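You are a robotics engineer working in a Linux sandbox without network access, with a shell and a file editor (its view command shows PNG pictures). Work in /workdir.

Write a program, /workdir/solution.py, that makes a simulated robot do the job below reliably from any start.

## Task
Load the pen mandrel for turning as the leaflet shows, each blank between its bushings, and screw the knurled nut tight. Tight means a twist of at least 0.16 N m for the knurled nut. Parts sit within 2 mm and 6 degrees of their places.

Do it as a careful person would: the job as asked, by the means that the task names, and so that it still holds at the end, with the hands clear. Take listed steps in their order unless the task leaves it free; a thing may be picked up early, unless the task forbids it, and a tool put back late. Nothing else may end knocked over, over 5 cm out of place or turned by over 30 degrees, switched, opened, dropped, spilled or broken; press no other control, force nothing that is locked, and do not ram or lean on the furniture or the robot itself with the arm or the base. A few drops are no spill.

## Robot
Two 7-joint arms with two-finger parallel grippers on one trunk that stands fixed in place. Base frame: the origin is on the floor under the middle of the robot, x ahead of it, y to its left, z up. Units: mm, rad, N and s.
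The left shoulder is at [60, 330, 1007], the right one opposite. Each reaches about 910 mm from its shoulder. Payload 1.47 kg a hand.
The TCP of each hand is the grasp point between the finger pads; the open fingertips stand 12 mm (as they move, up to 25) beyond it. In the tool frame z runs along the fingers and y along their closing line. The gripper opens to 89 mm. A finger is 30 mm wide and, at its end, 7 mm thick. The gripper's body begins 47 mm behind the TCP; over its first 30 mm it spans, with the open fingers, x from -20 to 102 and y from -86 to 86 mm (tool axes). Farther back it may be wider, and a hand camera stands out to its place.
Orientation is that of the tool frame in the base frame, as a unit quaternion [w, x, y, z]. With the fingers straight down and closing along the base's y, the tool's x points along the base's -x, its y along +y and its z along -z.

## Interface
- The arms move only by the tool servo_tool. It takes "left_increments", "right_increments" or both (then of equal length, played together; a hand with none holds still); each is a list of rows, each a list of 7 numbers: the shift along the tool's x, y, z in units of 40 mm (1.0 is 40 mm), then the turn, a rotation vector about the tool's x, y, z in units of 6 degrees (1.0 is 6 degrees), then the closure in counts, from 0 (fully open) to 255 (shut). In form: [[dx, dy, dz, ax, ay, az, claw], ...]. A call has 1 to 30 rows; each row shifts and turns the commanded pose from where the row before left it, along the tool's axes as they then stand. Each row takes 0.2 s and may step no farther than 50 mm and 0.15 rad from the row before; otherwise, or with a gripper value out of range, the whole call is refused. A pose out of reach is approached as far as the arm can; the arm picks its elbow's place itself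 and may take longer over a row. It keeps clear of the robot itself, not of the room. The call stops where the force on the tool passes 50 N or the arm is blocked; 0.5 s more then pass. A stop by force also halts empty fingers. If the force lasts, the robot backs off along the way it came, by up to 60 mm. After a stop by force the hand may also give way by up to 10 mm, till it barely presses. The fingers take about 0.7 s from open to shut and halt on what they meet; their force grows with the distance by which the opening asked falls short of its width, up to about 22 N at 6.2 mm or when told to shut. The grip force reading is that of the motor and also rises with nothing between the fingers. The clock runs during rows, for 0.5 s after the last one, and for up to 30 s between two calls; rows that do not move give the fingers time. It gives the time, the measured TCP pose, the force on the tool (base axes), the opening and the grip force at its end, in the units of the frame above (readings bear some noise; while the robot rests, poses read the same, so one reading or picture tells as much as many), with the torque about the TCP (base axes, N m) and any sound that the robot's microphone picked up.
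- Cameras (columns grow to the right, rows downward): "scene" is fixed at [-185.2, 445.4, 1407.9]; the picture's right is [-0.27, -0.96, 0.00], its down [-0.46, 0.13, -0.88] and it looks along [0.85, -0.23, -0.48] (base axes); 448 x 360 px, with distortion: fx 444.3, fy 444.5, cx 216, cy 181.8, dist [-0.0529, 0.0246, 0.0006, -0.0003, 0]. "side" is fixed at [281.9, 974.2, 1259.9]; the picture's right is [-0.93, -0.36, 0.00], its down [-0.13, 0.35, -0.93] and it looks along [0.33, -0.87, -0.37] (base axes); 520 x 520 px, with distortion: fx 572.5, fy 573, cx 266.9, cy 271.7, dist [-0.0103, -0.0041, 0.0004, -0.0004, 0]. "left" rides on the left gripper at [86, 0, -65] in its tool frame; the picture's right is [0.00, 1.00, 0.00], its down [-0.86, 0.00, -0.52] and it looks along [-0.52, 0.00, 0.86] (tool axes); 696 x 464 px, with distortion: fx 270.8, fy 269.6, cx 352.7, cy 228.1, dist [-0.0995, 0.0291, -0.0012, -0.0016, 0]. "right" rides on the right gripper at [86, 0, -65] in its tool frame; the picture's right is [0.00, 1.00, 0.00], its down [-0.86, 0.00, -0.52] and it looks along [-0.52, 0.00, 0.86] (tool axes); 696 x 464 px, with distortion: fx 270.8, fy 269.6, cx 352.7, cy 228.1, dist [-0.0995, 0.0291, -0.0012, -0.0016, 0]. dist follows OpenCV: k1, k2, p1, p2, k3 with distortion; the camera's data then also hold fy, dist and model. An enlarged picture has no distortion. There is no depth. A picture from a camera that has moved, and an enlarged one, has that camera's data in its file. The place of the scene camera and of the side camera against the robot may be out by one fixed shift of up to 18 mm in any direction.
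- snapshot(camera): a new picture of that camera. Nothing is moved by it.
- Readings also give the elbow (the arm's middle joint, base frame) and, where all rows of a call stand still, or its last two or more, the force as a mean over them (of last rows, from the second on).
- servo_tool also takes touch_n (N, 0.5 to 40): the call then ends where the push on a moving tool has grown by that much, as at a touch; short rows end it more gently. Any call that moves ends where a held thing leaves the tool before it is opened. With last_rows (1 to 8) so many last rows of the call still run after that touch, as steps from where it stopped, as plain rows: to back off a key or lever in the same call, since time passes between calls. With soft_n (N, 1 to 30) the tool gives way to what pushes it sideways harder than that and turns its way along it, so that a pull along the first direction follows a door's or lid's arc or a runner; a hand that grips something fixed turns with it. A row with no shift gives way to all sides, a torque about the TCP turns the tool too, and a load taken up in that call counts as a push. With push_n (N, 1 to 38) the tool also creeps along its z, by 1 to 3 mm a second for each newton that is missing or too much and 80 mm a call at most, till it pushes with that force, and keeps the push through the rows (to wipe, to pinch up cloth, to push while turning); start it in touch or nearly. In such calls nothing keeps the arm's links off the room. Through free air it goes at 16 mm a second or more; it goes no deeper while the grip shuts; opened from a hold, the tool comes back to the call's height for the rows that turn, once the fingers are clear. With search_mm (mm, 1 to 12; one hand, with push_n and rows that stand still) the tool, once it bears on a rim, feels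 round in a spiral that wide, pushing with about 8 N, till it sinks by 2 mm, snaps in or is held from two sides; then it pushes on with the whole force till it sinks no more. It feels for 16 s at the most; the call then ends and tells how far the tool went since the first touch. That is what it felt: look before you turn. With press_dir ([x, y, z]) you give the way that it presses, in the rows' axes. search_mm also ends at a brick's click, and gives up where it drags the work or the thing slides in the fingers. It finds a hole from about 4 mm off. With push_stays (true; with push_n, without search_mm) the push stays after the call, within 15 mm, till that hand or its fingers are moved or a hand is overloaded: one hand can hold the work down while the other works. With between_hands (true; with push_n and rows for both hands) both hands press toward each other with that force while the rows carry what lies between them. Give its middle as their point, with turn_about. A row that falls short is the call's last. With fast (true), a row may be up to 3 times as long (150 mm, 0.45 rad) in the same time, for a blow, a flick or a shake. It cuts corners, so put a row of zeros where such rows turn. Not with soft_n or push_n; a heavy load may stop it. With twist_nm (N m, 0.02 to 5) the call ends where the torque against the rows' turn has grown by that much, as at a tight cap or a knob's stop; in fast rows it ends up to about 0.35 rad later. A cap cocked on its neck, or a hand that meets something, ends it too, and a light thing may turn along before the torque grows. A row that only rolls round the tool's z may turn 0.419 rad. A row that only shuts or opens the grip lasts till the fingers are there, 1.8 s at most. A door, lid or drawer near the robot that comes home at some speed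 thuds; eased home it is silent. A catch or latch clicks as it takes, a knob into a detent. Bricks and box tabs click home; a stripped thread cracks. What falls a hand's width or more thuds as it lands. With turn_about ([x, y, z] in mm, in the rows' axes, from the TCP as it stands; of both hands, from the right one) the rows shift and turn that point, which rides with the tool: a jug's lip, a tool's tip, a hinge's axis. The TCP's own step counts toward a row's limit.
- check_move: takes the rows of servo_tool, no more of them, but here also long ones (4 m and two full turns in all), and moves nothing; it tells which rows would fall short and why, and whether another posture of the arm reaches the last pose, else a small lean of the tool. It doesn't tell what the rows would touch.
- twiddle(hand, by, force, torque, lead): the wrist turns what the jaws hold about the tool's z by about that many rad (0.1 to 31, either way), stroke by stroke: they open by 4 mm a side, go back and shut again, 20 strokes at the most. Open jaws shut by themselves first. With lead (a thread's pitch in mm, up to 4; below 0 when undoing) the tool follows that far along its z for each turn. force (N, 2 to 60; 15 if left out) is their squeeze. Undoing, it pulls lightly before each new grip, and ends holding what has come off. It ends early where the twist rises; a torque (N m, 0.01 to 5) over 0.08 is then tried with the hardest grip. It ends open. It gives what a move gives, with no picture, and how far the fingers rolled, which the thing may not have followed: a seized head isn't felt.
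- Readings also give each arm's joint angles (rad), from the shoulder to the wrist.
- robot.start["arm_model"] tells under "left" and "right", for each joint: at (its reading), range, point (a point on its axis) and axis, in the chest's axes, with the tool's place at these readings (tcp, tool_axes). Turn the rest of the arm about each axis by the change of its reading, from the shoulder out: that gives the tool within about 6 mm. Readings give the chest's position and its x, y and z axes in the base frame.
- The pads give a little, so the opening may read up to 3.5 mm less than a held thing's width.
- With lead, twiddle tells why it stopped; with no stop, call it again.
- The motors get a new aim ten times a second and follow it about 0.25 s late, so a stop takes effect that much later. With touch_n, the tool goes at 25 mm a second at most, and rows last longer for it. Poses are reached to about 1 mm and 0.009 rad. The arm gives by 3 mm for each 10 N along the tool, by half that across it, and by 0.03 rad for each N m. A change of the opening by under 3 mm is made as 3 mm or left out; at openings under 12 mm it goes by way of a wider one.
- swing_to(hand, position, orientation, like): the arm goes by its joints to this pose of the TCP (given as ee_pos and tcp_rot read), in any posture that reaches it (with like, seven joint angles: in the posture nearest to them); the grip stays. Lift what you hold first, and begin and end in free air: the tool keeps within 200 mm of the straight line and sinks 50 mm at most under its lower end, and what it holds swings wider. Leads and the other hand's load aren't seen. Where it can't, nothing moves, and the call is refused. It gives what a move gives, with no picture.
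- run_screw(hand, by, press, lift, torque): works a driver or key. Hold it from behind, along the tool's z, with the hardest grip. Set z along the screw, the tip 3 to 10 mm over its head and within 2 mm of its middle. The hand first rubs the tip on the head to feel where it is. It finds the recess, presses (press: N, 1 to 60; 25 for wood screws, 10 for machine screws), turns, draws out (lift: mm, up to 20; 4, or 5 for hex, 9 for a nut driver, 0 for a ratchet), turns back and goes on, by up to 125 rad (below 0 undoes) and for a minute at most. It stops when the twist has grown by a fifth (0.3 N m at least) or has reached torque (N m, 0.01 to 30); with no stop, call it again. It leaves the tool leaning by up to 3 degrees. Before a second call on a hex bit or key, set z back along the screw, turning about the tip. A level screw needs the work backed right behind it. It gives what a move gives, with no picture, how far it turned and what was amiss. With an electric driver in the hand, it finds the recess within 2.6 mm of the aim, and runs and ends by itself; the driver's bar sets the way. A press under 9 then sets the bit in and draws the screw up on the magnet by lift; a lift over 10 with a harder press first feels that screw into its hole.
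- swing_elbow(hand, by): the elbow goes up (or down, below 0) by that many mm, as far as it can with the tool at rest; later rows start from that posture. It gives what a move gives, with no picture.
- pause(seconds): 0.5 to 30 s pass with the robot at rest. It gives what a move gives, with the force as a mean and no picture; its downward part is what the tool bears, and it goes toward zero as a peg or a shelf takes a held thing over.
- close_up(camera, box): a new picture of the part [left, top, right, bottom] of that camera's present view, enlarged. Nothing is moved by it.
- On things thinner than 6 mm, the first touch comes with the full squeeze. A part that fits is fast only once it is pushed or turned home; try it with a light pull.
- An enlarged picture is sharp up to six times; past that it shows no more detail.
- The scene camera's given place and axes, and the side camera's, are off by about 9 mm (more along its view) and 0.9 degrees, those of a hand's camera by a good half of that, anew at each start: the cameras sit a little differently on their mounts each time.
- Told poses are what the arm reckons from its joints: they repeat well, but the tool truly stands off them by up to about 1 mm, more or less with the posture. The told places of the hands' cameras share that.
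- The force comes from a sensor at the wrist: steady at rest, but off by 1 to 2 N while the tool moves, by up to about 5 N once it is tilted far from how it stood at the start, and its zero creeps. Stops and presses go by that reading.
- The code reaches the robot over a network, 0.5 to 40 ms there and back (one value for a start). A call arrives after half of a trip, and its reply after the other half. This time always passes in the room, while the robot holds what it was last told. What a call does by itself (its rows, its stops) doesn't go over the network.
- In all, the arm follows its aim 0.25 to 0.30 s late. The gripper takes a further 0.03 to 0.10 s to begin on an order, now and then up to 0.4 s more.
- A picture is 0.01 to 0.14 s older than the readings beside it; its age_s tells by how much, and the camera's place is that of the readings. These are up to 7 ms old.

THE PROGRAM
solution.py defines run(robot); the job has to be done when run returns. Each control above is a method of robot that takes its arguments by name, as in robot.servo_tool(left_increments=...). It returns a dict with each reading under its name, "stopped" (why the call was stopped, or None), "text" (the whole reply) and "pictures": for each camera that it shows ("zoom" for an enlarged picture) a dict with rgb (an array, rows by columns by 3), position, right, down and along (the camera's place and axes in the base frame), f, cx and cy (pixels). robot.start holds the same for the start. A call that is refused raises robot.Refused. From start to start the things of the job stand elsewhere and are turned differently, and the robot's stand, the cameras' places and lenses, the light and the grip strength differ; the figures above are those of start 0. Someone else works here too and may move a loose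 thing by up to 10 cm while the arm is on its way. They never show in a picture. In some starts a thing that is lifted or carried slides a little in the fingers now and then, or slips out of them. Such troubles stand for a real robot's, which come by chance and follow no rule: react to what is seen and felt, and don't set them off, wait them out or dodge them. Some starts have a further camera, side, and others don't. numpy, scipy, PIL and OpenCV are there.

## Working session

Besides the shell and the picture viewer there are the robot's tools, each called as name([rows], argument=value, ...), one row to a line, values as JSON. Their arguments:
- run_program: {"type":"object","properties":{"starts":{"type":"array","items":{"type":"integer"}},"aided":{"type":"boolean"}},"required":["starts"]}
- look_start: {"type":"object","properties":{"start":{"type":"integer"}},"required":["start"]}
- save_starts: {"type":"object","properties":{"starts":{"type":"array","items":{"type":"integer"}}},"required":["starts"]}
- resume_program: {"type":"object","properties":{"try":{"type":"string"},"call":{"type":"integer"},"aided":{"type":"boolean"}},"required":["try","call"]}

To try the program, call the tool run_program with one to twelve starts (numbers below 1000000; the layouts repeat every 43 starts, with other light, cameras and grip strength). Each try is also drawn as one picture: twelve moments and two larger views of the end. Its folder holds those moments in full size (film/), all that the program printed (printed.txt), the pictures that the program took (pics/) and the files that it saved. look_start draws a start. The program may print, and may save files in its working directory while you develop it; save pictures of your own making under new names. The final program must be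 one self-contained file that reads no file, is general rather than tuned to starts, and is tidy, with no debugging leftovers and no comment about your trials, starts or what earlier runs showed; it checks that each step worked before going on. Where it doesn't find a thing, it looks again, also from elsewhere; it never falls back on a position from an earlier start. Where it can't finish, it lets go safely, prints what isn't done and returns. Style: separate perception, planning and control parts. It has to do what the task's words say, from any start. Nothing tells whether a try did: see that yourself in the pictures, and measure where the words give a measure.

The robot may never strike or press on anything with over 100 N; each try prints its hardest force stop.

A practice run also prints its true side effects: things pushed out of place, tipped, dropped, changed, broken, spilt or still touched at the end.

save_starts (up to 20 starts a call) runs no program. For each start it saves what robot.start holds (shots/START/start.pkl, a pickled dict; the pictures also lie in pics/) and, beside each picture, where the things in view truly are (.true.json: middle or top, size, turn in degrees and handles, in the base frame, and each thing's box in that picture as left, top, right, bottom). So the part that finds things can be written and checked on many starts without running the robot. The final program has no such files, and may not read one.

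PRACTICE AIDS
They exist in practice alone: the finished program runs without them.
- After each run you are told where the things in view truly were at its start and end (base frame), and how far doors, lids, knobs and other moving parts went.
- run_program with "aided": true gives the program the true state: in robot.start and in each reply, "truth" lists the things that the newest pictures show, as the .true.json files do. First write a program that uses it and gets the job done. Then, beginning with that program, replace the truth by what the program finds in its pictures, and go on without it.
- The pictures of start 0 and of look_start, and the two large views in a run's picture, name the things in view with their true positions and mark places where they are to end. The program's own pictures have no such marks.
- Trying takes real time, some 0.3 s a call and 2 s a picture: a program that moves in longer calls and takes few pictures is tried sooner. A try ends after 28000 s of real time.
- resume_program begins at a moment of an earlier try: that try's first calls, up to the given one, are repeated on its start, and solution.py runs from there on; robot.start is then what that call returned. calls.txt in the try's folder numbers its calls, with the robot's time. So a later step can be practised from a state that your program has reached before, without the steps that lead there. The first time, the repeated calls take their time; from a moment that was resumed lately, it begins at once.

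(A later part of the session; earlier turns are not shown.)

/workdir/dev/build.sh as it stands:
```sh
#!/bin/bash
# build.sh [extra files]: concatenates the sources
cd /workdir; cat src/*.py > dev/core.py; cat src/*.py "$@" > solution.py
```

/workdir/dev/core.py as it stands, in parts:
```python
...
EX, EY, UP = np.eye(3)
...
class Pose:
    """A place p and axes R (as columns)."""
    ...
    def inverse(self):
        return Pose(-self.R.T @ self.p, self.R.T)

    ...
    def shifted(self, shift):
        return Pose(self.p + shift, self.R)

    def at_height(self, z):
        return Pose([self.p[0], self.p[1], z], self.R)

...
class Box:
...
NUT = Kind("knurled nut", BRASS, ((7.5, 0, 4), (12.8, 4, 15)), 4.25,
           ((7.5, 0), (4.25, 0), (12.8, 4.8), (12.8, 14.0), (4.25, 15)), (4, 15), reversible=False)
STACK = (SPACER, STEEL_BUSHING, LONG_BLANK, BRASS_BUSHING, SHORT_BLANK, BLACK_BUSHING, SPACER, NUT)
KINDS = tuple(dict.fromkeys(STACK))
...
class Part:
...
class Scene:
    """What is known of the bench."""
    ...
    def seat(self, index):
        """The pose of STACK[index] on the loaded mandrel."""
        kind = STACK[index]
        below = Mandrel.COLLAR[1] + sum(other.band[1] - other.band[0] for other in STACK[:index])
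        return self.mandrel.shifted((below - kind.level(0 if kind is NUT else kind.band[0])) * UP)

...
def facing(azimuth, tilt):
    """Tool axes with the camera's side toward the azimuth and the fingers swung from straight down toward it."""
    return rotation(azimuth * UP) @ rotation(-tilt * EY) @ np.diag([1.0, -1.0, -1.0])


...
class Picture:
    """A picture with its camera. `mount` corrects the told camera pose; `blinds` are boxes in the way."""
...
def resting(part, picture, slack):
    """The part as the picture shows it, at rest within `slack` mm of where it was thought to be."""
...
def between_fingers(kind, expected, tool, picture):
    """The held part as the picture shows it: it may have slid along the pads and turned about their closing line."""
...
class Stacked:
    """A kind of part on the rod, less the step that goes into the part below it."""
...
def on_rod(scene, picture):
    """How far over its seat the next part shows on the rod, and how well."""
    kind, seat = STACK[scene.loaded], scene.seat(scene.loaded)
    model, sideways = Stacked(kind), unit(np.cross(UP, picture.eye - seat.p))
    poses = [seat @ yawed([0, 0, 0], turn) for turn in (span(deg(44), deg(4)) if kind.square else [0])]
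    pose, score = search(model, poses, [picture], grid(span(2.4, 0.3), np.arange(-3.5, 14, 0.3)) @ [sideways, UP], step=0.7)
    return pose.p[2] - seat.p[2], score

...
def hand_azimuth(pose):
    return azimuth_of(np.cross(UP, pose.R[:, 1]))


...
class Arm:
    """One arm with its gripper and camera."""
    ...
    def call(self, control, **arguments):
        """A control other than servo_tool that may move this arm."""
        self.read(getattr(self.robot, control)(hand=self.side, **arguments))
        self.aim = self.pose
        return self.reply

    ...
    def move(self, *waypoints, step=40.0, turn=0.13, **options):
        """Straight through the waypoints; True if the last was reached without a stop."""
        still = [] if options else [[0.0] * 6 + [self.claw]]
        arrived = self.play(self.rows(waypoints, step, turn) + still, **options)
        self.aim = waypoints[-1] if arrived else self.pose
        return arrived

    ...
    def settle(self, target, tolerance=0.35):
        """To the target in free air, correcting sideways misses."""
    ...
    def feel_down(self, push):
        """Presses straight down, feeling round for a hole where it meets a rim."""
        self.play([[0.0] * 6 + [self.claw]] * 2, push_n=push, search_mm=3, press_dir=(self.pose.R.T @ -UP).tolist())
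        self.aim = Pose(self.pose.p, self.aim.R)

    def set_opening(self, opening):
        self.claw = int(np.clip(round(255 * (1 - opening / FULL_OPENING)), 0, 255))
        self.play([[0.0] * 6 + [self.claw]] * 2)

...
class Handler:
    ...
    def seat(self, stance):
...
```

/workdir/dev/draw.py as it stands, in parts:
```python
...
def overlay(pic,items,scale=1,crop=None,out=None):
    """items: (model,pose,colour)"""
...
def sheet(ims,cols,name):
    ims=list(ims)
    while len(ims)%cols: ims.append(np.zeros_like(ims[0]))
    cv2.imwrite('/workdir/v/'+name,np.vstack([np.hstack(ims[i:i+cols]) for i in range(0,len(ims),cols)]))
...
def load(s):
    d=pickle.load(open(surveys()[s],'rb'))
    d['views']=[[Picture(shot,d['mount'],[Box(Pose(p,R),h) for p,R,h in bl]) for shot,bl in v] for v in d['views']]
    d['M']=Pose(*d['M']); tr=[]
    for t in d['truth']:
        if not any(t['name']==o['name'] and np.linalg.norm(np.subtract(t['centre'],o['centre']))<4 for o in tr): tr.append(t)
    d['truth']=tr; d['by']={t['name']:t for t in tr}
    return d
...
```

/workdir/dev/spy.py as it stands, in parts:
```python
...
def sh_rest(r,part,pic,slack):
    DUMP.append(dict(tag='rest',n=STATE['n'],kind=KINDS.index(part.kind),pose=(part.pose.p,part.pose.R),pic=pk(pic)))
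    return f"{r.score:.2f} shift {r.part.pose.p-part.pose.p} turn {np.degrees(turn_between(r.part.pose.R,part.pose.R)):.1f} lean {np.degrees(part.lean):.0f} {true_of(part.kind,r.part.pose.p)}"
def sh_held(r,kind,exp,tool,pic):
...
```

```bash
cd /workdir && cat >> dev/draw.py <<'EOF'
def dump(run):
    D=pickle.load(open(glob.glob(f'/workdir/runs/{run}*/dump.pkl')[0],'rb'))
    for d in D:
        shot,bl,mount=d['pic']; d['pic']=Picture(shot,mount,[Box(Pose(p,R),h) for p,R,h in bl])
        for k in ('pose','tool','M'):
            if k in d: d[k]=Pose(*d[k])
        if 'kind' in d: d['kind']=KINDS[d['kind']]
    return D
EOF
cat > /tmp/t.py <<'EOF'
import sys; sys.path.insert(0,'/workdir/dev')
from draw import *
D=[d for d in dump('025') if d.get('kind') is NUT]
ims=[]
for d in (D[0],D[2]):
    ims.append(overlay(d['pic'],[],crop=(d['pose'].p,26),out=640))
    ims.append(overlay(d['pic'],[(NUT,d['pose'],(0,0,255))],crop=(d['pose'].p,26),out=640))
sheet(ims,2,'nut.png')
EOF
python /tmp/t.py
```

```text
(no output)
```

View /workdir/v/nut.png

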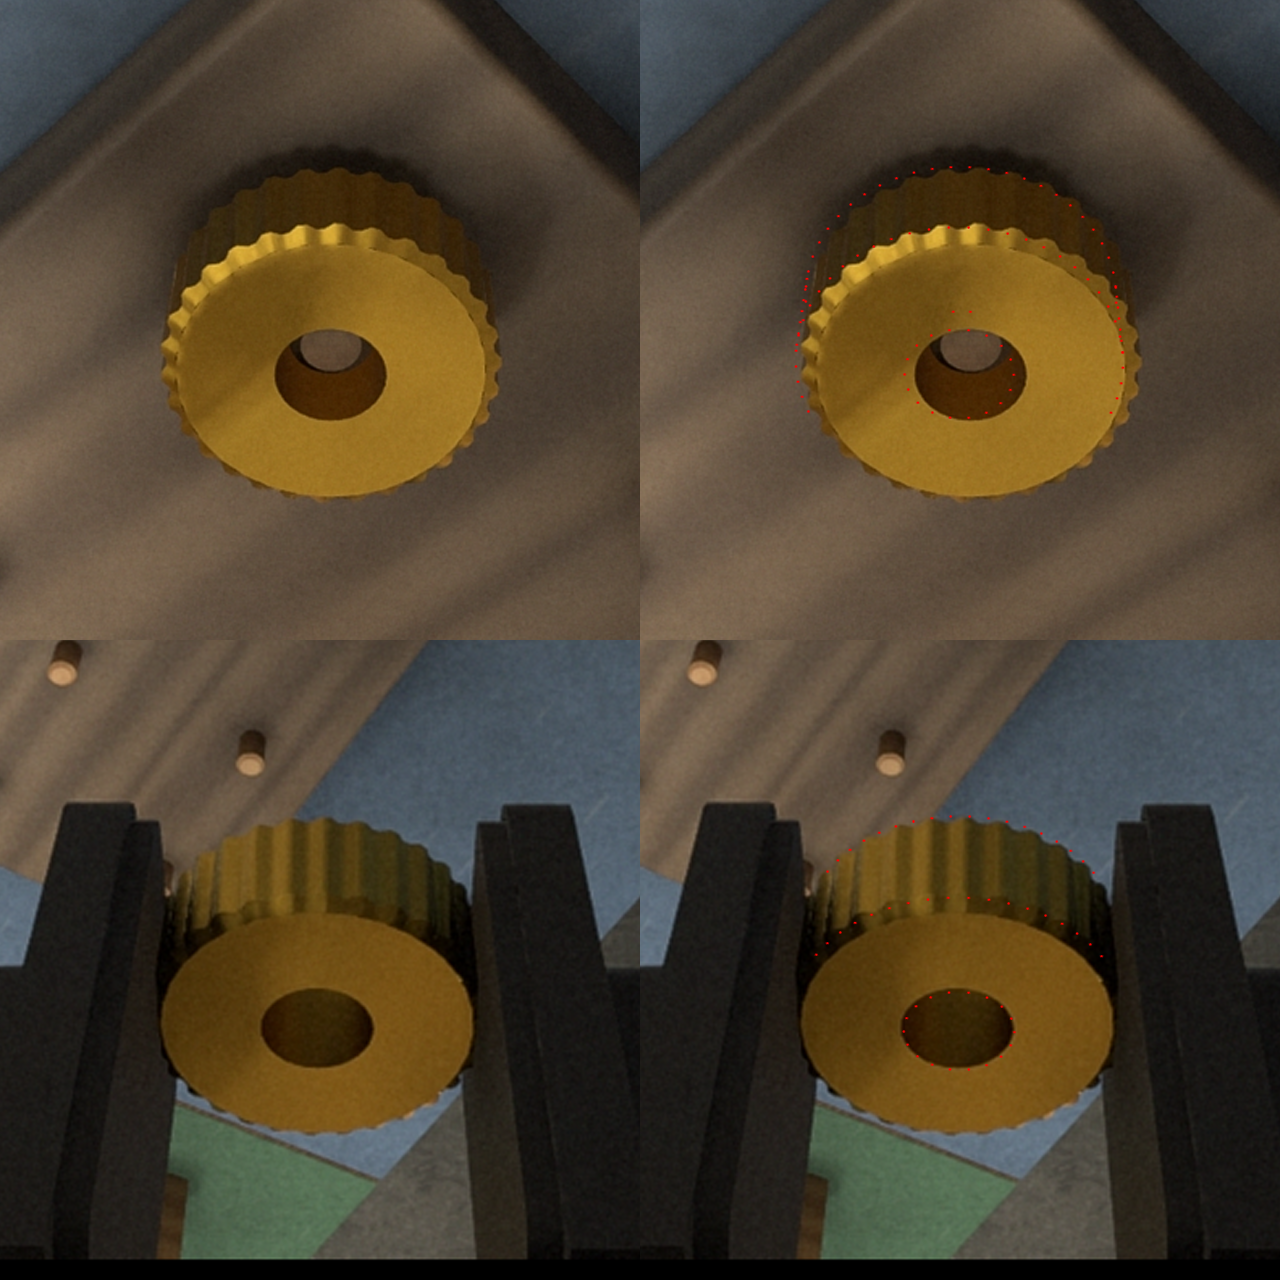

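```bash
cd /workdir && cat > /tmp/t.py <<'EOF'
import sys; sys.path.insert(0,'/workdir/dev')
from draw import *
import dataclasses
D=[d for d in dump('025') if d.get('kind') is NUT]
for name,rims in dict(old=NUT.rims,a=((7.5, 0), (4.25, 0), (11.7,4),(12.7, 4.9), (12.7, 14.1),(11.7,15), (4.25, 15)),
   b=((7.5, 0), (4.25, 0), (11.7,4),(12.7, 4.9),(11.7,15), (4.25, 15))).items():
    K=dataclasses.replace(NUT,rims=rims); print(name)
    for d in D:
        if d['tag']=='rest':
            r=resting(Part(K,d['pose']),d['pic'],6); print('  rest',f'{r.score:.2f}',r.part.pose.p-d['pose'].p,d['pose'].R[2,2].round())
        else:
            ax=facing(hand_azimuth(d['tool']),0)*[1,-1,-1]
            r=between_fingers(K,d['pose'],d['tool'],d['pic']); h=d['tool'].inverse()@r.part.pose
            print('  held',f'{r.score:.2f}',h.p,np.degrees(h.R[:2,2]),(d['tool'].inverse()@d['pose']).p)
EOF
python /tmp/t.py; cat dev/t_parts.py
```

```text
old
  rest 0.27 [ 0.28 -0.88  0.54] 1.0
  rest 0.13 [-0.09 -0.76  0.02] -1.0
  held 0.20 [-3.29 -0.14 28.86] [-10.72   0.  ] [-0.06  0.11 23.48]
  held 0.23 [-4.34 -0.03 29.6 ] [-8.84  0.02] [-3.29 -0.14 28.86]
  rest 0.31 [-0.2  -0.28  0.11] 1.0
  rest 0.12 [-0.33 -0.2  -0.09] -1.0
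  held 0.23 [ 0.11  0.32 22.91] [-7.32 -0.31] [ 0.26 -0.64 22.96]
  held 0.27 [-1.99  0.02 24.7 ] [ 1.69 -0.26] [ 0.11  0.32 22.91]
  rest 0.30 [ 0.29 -0.9  -0.29] 1.0
  rest 0.11 [ 0.3  -0.87 -0.27] -1.0
  held 0.23 [-2.89 -0.35 25.41] [1.76 0.13] [-0.35 -0.08 23.38]
  held 0.24 [-2.37  0.09 24.88] [2.27 0.12] [-2.89 -0.35 25.41]
  rest 0.31 [ 0.07 -1.19 -0.34] 1.0
  rest 0.12 [ 0.07 -1.18 -0.36] -1.0
  held 0.23 [-1.46  0.27 25.15] [ 1.06 -0.04] [ 0.25  0.13 23.92]
a
  rest 0.40 [ 1.12 -0.94  1.71] 1.0
  rest 0.17 [ 0.02 -0.82  0.2 ] -1.0
  held 0.29 [-1.04 -0.07 24.45] [2.14 0.09] [-0.06  0.11 23.48]
  held 0.29 [ 1.9   0.13 22.03] [ 0.3 -0. ] [-3.29 -0.14 28.86]
  rest 0.38 [ 0.42 -0.45  0.94] 1.0
  rest 0.16 [-0.2  -0.25  0.11] -1.0
  held 0.28 [ 1.99  0.3  20.95] [-0.27 -0.28] [ 0.26 -0.64 22.96]
  held 0.31 [ 0.73  0.08 22.42] [ 0.55 -0.25] [ 0.11  0.32 22.91]
  rest 0.41 [ 1.21 -0.39  1.24] 1.0
  rest 0.15 [-2.7  -2.87 -0.04] -1.0
  held 0.26 [ 1.94 -0.17 21.39] [-0.52  0.24] [-0.35 -0.08 23.38]
  held 0.31 [-0.14  0.12 23.04] [0.94 0.29] [-2.89 -0.35 25.41]
  rest 0.41 [ 0.8  -1.41  0.73] 1.0
  rest 0.16 [ 0.14 -1.21 -0.25] -1.0
  held 0.31 [ 0.11  0.32 23.72] [ 1.2  -0.04] [ 0.25  0.13 23.92]
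b
  rest 0.35 [ 1.12 -0.96  1.72] 1.0
  rest 0.18 [-4.01 -0.76 -0.21] -1.0
  held 0.26 [ 0.28 -0.04 23.38] [ 1.01 -0.  ] [-0.06  0.11 23.48]
  held 0.26 [ 1.85  0.13 22.08] [ 0.33 -0.02] [-3.29 -0.14 28.86]
  rest 0.32 [ 0.25 -0.41  0.72] 1.0
  rest 0.16 [-0.23 -0.24  0.06] -1.0
  held 0.29 [-1.07  0.31 23.49] [ 1.64 -0.24] [ 0.26 -0.64 22.96]
  held 0.27 [ 0.66  0.08 22.47] [ 0.61 -0.27] [ 0.11  0.32 22.91]
  rest 0.36 [ 1.24 -0.37  1.3 ] 1.0
  rest 0.18 [-2.71 -2.88 -0.06] -1.0
  held 0.26 [-0.08 -0.24 23.05] [0.68 0.06] [-0.35 -0.08 23.38]
  held 0.25 [ 1.63  0.14 21.57] [-0.25  0.45] [-2.89 -0.35 25.41]
  rest 0.34 [ 0.75 -1.4   0.65] 1.0
  rest 0.17 [ 0.11 -1.2  -0.3 ] -1.0
  held 0.30 [-1.4   0.29 24.96] [ 2.3  -0.03] [ 0.25  0.13 23.92]
import sys,time; sys.path.insert(0,'/workdir/dev')
from draw import *
PartFinder.LIKELY=0.0
bad=[]
for s in ([int(a) for a in sys.argv[1:]] or surveys()):
    d=load(s); sc=Scene(d['M']); sv=Survey(d['views'],sc); sc.fixtures=find_fixtures(sv); t0=time.time()
    pf=PartFinder(sv); F=pf.find_all(STACK); P=true_parts(d); out=f'{s} {time.time()-t0:4.1f}s'
    for f in F:
        c=[p for p in P if p.kind is f.part.kind]
        if not c: out+=' | notruth'; continue
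        p=min(c,key=lambda p:np.linalg.norm(p.pose.p-f.part.pose.p)); e=np.linalg.norm(p.pose.p-f.part.pose.p)
        a=p.axis@f.part.axis; a=np.degrees(np.arccos(min(1,abs(a) if p.kind.reversible or abs(p.axis[2])<.9 else a)))
        if abs(p.axis[2])<.9: a=abs(np.degrees(np.arccos(abs(p.axis[2]))-np.arccos(abs(f.part.axis[2]))))
        flag=e>6 or a>8
        out+=f' |{p.kind.name[:3]} {f.score:.2f}'+(f' **{e:.0f}mm {a:.0f}d' if flag else '')
        if flag or f.score<0.27:
            for q in sv.pictures_of(p.pose.p-20*UP)[:3]: bad.append(label(overlay(q,[(p.kind,f.part.pose,(0,255,0))],crop=(p.pose.p,45 if p.kind.square else 22),out=180),f'{s} {p.kind.name}'))
    print(out,flush=True)
if bad: sheet(bad[:45],9,'a.png')
```

```bash
cd /workdir && ls -l --time-style=full-iso runs/025_start3/ solution.py | cut -c30-; sed -n '368,392p' runs/025_start3/calls.txt; ls runs/025_start3/film
```

```text
08 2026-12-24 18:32:01.598632324 +0000 solution.py



8431 1970-01-01 00:00:00.000000000 +0000 calls.txt
5597 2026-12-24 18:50:45.358673396 +0000 dump.pkl
4096 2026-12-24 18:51:24.770674837 +0000 film
9264 1970-01-01 00:00:00.000000000 +0000 film.png
2288 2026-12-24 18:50:40.736545976 +0000 pics
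2537 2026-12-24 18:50:45.358673396 +0000 printed.txt
6008 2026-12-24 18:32:24.114633146 +0000 solution.py
368 611.9 s servo_tool
369 613.5 s servo_tool
370 616.2 s servo_tool
371 617.3 s swing_to
372 618.5 s servo_tool
373 618.5 s close_up
374 619.7 s servo_tool
375 620.9 s servo_tool
376 622.1 s servo_tool
377 623.3 s servo_tool
378 624.5 s servo_tool
379 625.8 s servo_tool
380 688.0 s twiddle
381 747.6 s twiddle
382 771.1 s twiddle
383 782.5 s twiddle
384 783.7 s servo_tool
385 785.1 s servo_tool
386 789.3 s swing_to
387 789.3 s close_up
388 792.3 s swing_to
389 793.1 s swing_to
00_0s.png
01_27s.png
02_69s.png
03_106s.png
04_135s.png
05_178s.png
06_242s.png
07_305s.png
08_380s.png
09_471s.png
10_616s.png
11_793s.png
```

View /workdir/runs/025_start3/film.png

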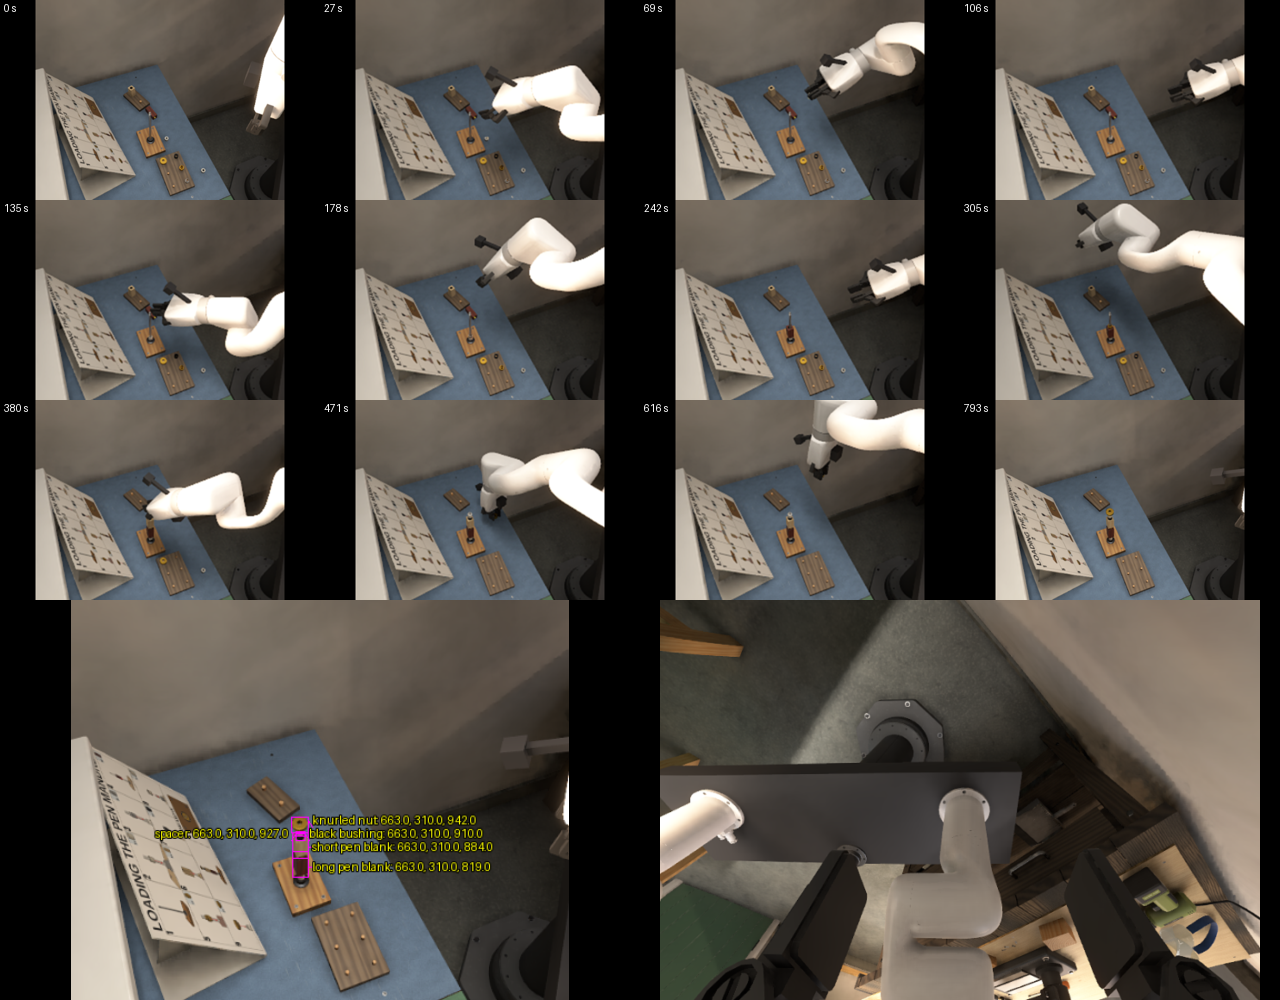

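```bash
cd /workdir && cat > dev/e13.py <<'EOF'
import pickle
np.set_printoptions(suppress=True,precision=2,linewidth=170)
def run(robot):
    st=pickle.load(open('/workdir/shots/3/start.pkl','rb'))
    for k in ('arm_model','pictures'): 
        if not robot.start.get(k): robot.start[k]=st[k]
    arm=Arm(robot,'left'); arm.claw=255; home=arm.pose; P0=home.p; ax=facing(hand_azimuth(home),0)*[1,-1,-1]
    def log(w):
        print(f"{arm.reply['t']:6.1f} {w:14} p {(arm.pose.p-P0)@ax} F {arm.force@ax} T {arm.torque@ax} open {arm.opening} {str(arm.reply['stopped'])[:60]}",{k:v for k,v in arm.reply.items() if not k.startswith(('left_','right_','chest','text','pict','t','stop','hardest'))})
    r=robot.snapshot(camera='left'); print(home.p,[t for t in r['truth'] if 'nut' in t['name']])
    for off in ((0,0),(-1.5,0),(-3,0),(-4.5,0),(1.5,0),(-1.5,1),(-1.5,2),(-1.5,3)):
        arm.settle(home.shifted(ax@np.r_[off,0]))
        arm.move(arm.aim.shifted(-12*UP),step=2,touch_n=3); log(f'touch{off}')
        if off in((-1.5,0),(-4.5,0),(1.5,0),(-1.5,2)):
            arm.feel_down(6); log('   feel')
        arm.move(arm.aim.at_height(P0[2]+1),step=5)
EOF
dev/build.sh dev/e13.py
```

```text
(no output)
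```

resume_program(try="025_start3", call=378, aided=true)

```text
start 3: the program ran to its end; ended at 713 s after 44 calls; force stops 0; side effects: pen nut is still touched; picture: runs/026_start3/film.png
truly, at the start (base frame, mm): spacer middle [610.0, 273.0, 737.0], turned -10.0 degrees; steel bushing middle [476.0, 409.0, 754.0], turned -46.0 degrees; long pen blank middle [717.0, 183.0, 741.0], turned 101.0 degrees; brass bushing middle [511.0, 373.0, 758.0], turned -46.0 degrees; short pen blank middle [835.0, 130.0, 769.0], turned -24.0 degrees; black bushing middle [546.0, 337.0, 754.0], turned -46.0 degrees; spacer middle [435.0, 343.0, 737.0], turned 11.0 degrees; knurled nut middle [583.0, 373.0, 752.0], turned -46.0 degrees
truly, at the end (base frame, mm): spacer middle [663.0, 309.0, 771.0], turned -25.0 degrees; steel bushing middle [664.0, 310.0, 787.0], turned -88.0 degrees; long pen blank middle [663.0, 310.0, 819.0], turned -46.0 degrees; brass bushing middle [663.0, 309.0, 854.0], turned -62.0 degrees; short pen blank middle [663.0, 310.0, 884.0], turned -47.0 degrees; black bushing middle [663.0, 310.0, 910.0], turned -55.0 degrees; spacer middle [663.0, 310.0, 927.0], turned -4.0 degrees; knurled nut middle [663.0, 312.0, 956.0], turned -73.0 degrees; bushing board middle [530.0, 391.0, 743.0], turned -46.0 degrees; mandrel leaflet middle [886.0, 417.0, 863.0], turned -38.0 degrees; blank stand middle [807.0, 142.0, 743.0], turned -24.0 degrees
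ol changed  {"left joints allow a turn about the tool's z of": [3.316, -3.142]}
 633.6 touch(-1.5, 0) p [-1.    0.11 -5.1 ] F [-0.3  0.6  0.9] T [-0.08 -0.01 -0.01] open 25.2 stopped in row 4 (left hand): the force on the tool changed  {"left joints allow a turn about the tool's z of": [3.316, -3.142]}
 638.1    feel        p [-1.5   0.11 -5.1 ] F [-1.13  0.72  5.74] T [-0.04  0.    0.01] open 25.2 stopped in row 2 (left hand): it sank and bears again, or is {"left joints allow a turn about the tool's z of": [3.316, -3.142]}
 644.5 touch(-3, 0)   p [-1.7  -0.09 -5.2 ] F [0.1 0.3 0.9] T [-0.05 -0.02  0.  ] open 25.2 stopped in row 6 (left hand): the force on the tool changed  {"left joints allow a turn about the tool's z of": [3.316, -3.142]}
 649.8 touch(-4.5, 0) p [-4.4  -0.17 -4.5 ] F [-0.1  0.4  1.3] T [-0.06 -0.04  0.  ] open 25.2 stopped in row 5 (left hand): the force on the tool changed  {"left joints allow a turn about the tool's z of": [3.316, -3.142]}
 654.7    feel        p [-2.1   0.21 -4.9 ] F [-0.27  0.68  6.12] T [-0.14 -0.01 -0.01] open 25.2 stopped in row 2 (left hand): it sank and bears again, or is {"left joints allow a turn about the tool's z of": [3.316, -3.142]}
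 659.8 touch(1.5, 0)  p [ 1.5   0.39 -4.7 ] F [-0.1  0.3  1.2] T [-0.05 -0.02  0.01] open 25.2 stopped in row 5 (left hand): the force on the tool changed  {"left joints allow a turn about the tool's z of": [3.316, -3.142]}
 677.0    feel        p [-1.1   0.01 -5.9 ] F [-1.03  0.19  5.89] T [ 0.02  0.03 -0.03] open 25.2 None {"left joints allow a turn about the tool's z of": [3.316, -3.142]}
 683.3 touch(-1.5, 1) p [-1.1   0.11 -5.9 ] F [ 1.49 -1.71  1.  ] T [-0.1  -0.06  0.02] open 25.2 stopped in row 5 (left hand): the force on the tool changed  {"left joints allow a turn about the tool's z of": [3.316, -3.142]}
 690.7 touch(-1.5, 2) p [-1.1   0.11 -5.8 ] F [ 1.59 -1.71  0.8 ] T [-0.03 -0.06 -0.04] open 25.2 stopped in row 5 (left hand): the force on the tool changed  {"left joints allow a turn about the tool's z of": [3.316, -3.142]}
 703.8    feel        p [-1.2   0.31 -6.2 ] F [ 0.4  -0.5   5.58] T [-0.1   0.01 -0.02] open 25.2 stopped in row 2 (left hand): it sank and bears again, or is {"left joints allow a turn about the tool's z of": [3.316, -3.142]}
 711.4 touch(-1.5, 3) p [-2.08  3.21 -5.7 ] F [0.  0.4 1.1] T [-0.04 -0.03  0.01] open 25.2 stopped in row 6 (left hand): the force on the tool changed  {"left joints allow a turn about the tool's z of": [3.316, -3.142]}
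```

```bash
cd /workdir && cat > dev/e13.py <<'EOF'
import pickle
np.set_printoptions(suppress=True,precision=2,linewidth=170)
def run(robot):
    st=pickle.load(open('/workdir/shots/3/start.pkl','rb'))
    for k in ('arm_model','pictures'): 
        if not robot.start.get(k): robot.start[k]=st[k]
    arm=Arm(robot,'left'); arm.claw=255; home=arm.pose; P0=home.p; ax=facing(hand_azimuth(home),0)*[1,-1,-1]
    def log(w):
        r=robot.snapshot(camera='left'); t=[(t['centre'],t['tilt'],t['yaw']) for t in r['truth'] if 'nut' in t['name']]
        print(f"{w:8} p {(arm.pose.p-P0)@ax} F {arm.force@ax} o {arm.opening} {str(arm.reply['stopped'])[:60]}",arm.reply.get('fingers rolled'),t)
    arm.settle(home.shifted(ax@[-1.5,0,0]))
    arm.move(arm.aim.shifted(-12*UP),step=2,touch_n=3); arm.feel_down(6); log('feel')
    arm.set_opening(36); log('open')
    arm.move(arm.aim.shifted(10*UP)); arm.settle(arm.aim.shifted(-14*UP+ax@[2.5,0,0])); log('shift')
    for k in range(3):
        arm.call('twiddle',by=3,lead=1.25,torque=0.24); log('tw')
    arm.call('twiddle',by=9,lead=1.25,torque=0.24); log('tw')
EOF
dev/build.sh dev/e13.py
```

```text
(no output)
```

resume_program(try="025_start3", call=378, aided=true)

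```text
start 3: the program ran to its end; ended at 725 s after 20 calls; force stops 0; side effects: none; picture: runs/027_start3/film.png
truly, at the start (base frame, mm): spacer middle [610.0, 273.0, 737.0], turned -10.0 degrees; steel bushing middle [476.0, 409.0, 754.0], turned -46.0 degrees; long pen blank middle [717.0, 183.0, 741.0], turned 101.0 degrees; brass bushing middle [511.0, 373.0, 758.0], turned -46.0 degrees; short pen blank middle [835.0, 130.0, 769.0], turned -24.0 degrees; black bushing middle [546.0, 337.0, 754.0], turned -46.0 degrees; spacer middle [435.0, 343.0, 737.0], turned 11.0 degrees; knurled nut middle [583.0, 373.0, 752.0], turned -46.0 degrees
truly, at the end (base frame, mm): spacer middle [663.0, 309.0, 771.0], turned -25.0 degrees; long pen blank middle [663.0, 310.0, 819.0], turned -46.0 degrees; brass bushing middle [663.0, 309.0, 854.0], turned -62.0 degrees; short pen blank middle [663.0, 310.0, 884.0], turned -47.0 degrees; black bushing middle [663.0, 310.0, 910.0], turned -55.0 degrees; spacer middle [663.0, 310.0, 927.0], turned -4.0 degrees; knurled nut middle [663.0, 310.0, 945.0], turned -29.0 degrees; bushing board middle [530.0, 391.0, 743.0], turned -46.0 degrees; mandrel leaflet middle [886.0, 417.0, 863.0], turned -38.0 degrees; blank stand middle [807.0, 142.0, 743.0], turned -24.0 degrees
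feel     p [-2.2   0.11 -5.5 ] F [-0.65  0.43  5.68] o 25.2 stopped in row 2 (left hand): it sank and bears again, or is None [([663.0, 310.0, 949.0], 0, -75.0)]
open     p [-2.2   0.11 -5.5 ] F [-0.2   0.43  0.86] o 35.3 None None [([663.0, 310.0, 949.0], 0, -75.0)]
shift    p [ 0.3 -0.  -9.2] F [0.  0.3 0.9] o 35.3 None None [([663.0, 310.0, 949.0], 0, -75.0)]
tw       p [-1.4  -0.39 -9.7 ] F [-0.09  0.21  0.74] o 38.4 None 3.002 [([663.0, 310.0, 948.0], 0, 113.0)]
tw       p [ -2.    -0.69 -10.1 ] F [-0.26  0.07  0.78] o 38.4 None 3.002 [([663.0, 310.0, 948.0], 0, -60.0)]
tw       p [ -2.1   -0.09 -10.9 ] F [-0.03  0.28  0.81] o 38.0 None 3.002 [([663.0, 310.0, 947.0], 0, 128.0)]
tw       p [ -0.8   0.8 -13.7] F [-0.33  0.32  0.84] o 38.4 None 9.006 [([663.0, 310.0, 945.0], 0, -29.0)]
```

```bash
cd /workdir && cat > /tmp/t.py <<'EOF'
import sys; sys.path.insert(0,'/workdir/dev')
from draw import *
D=[d for d in dump('025') if d['tag']=='rod']; ims=[]
for d in D:
    sc=Scene(d['M'],loaded=d['loaded']); r=on_rod(sc,d['pic']); items=[(Stacked(STACK[sc.loaded]),sc.seat(sc.loaded).shifted(r[0]*UP),(0,0,255))]
    out=f'{STACK[sc.loaded].name} {np.array(r)}'
    if sc.loaded<7:
        sc.loaded+=1; r=on_rod(sc,d['pic']); out+=f' next {np.array(r)}'; items.append((Stacked(STACK[sc.loaded]),sc.seat(sc.loaded).shifted(r[0]*UP),(0,255,0)))
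    print(out); ims.append(overlay(d['pic'],items)[:,118:578])
sheet(ims,4,'rod.png')
EOF
python /tmp/t.py
```

```text
spacer [1.9 0.8] next [-0.2   0.26]
steel bushing [1.9  0.77] next [12.7   0.18]
long blank [3.7 0.8] next [4.3  0.23]
brass bushing [1.9  0.67] next [7.3  0.18]
short blank [0.7  0.76] next [1.9  0.27]
black bushing [0.4  0.83] next [0.1  0.38]
spacer [1.3  0.77] next [1.3  0.18]
knurled nut [1.9  0.64]
```

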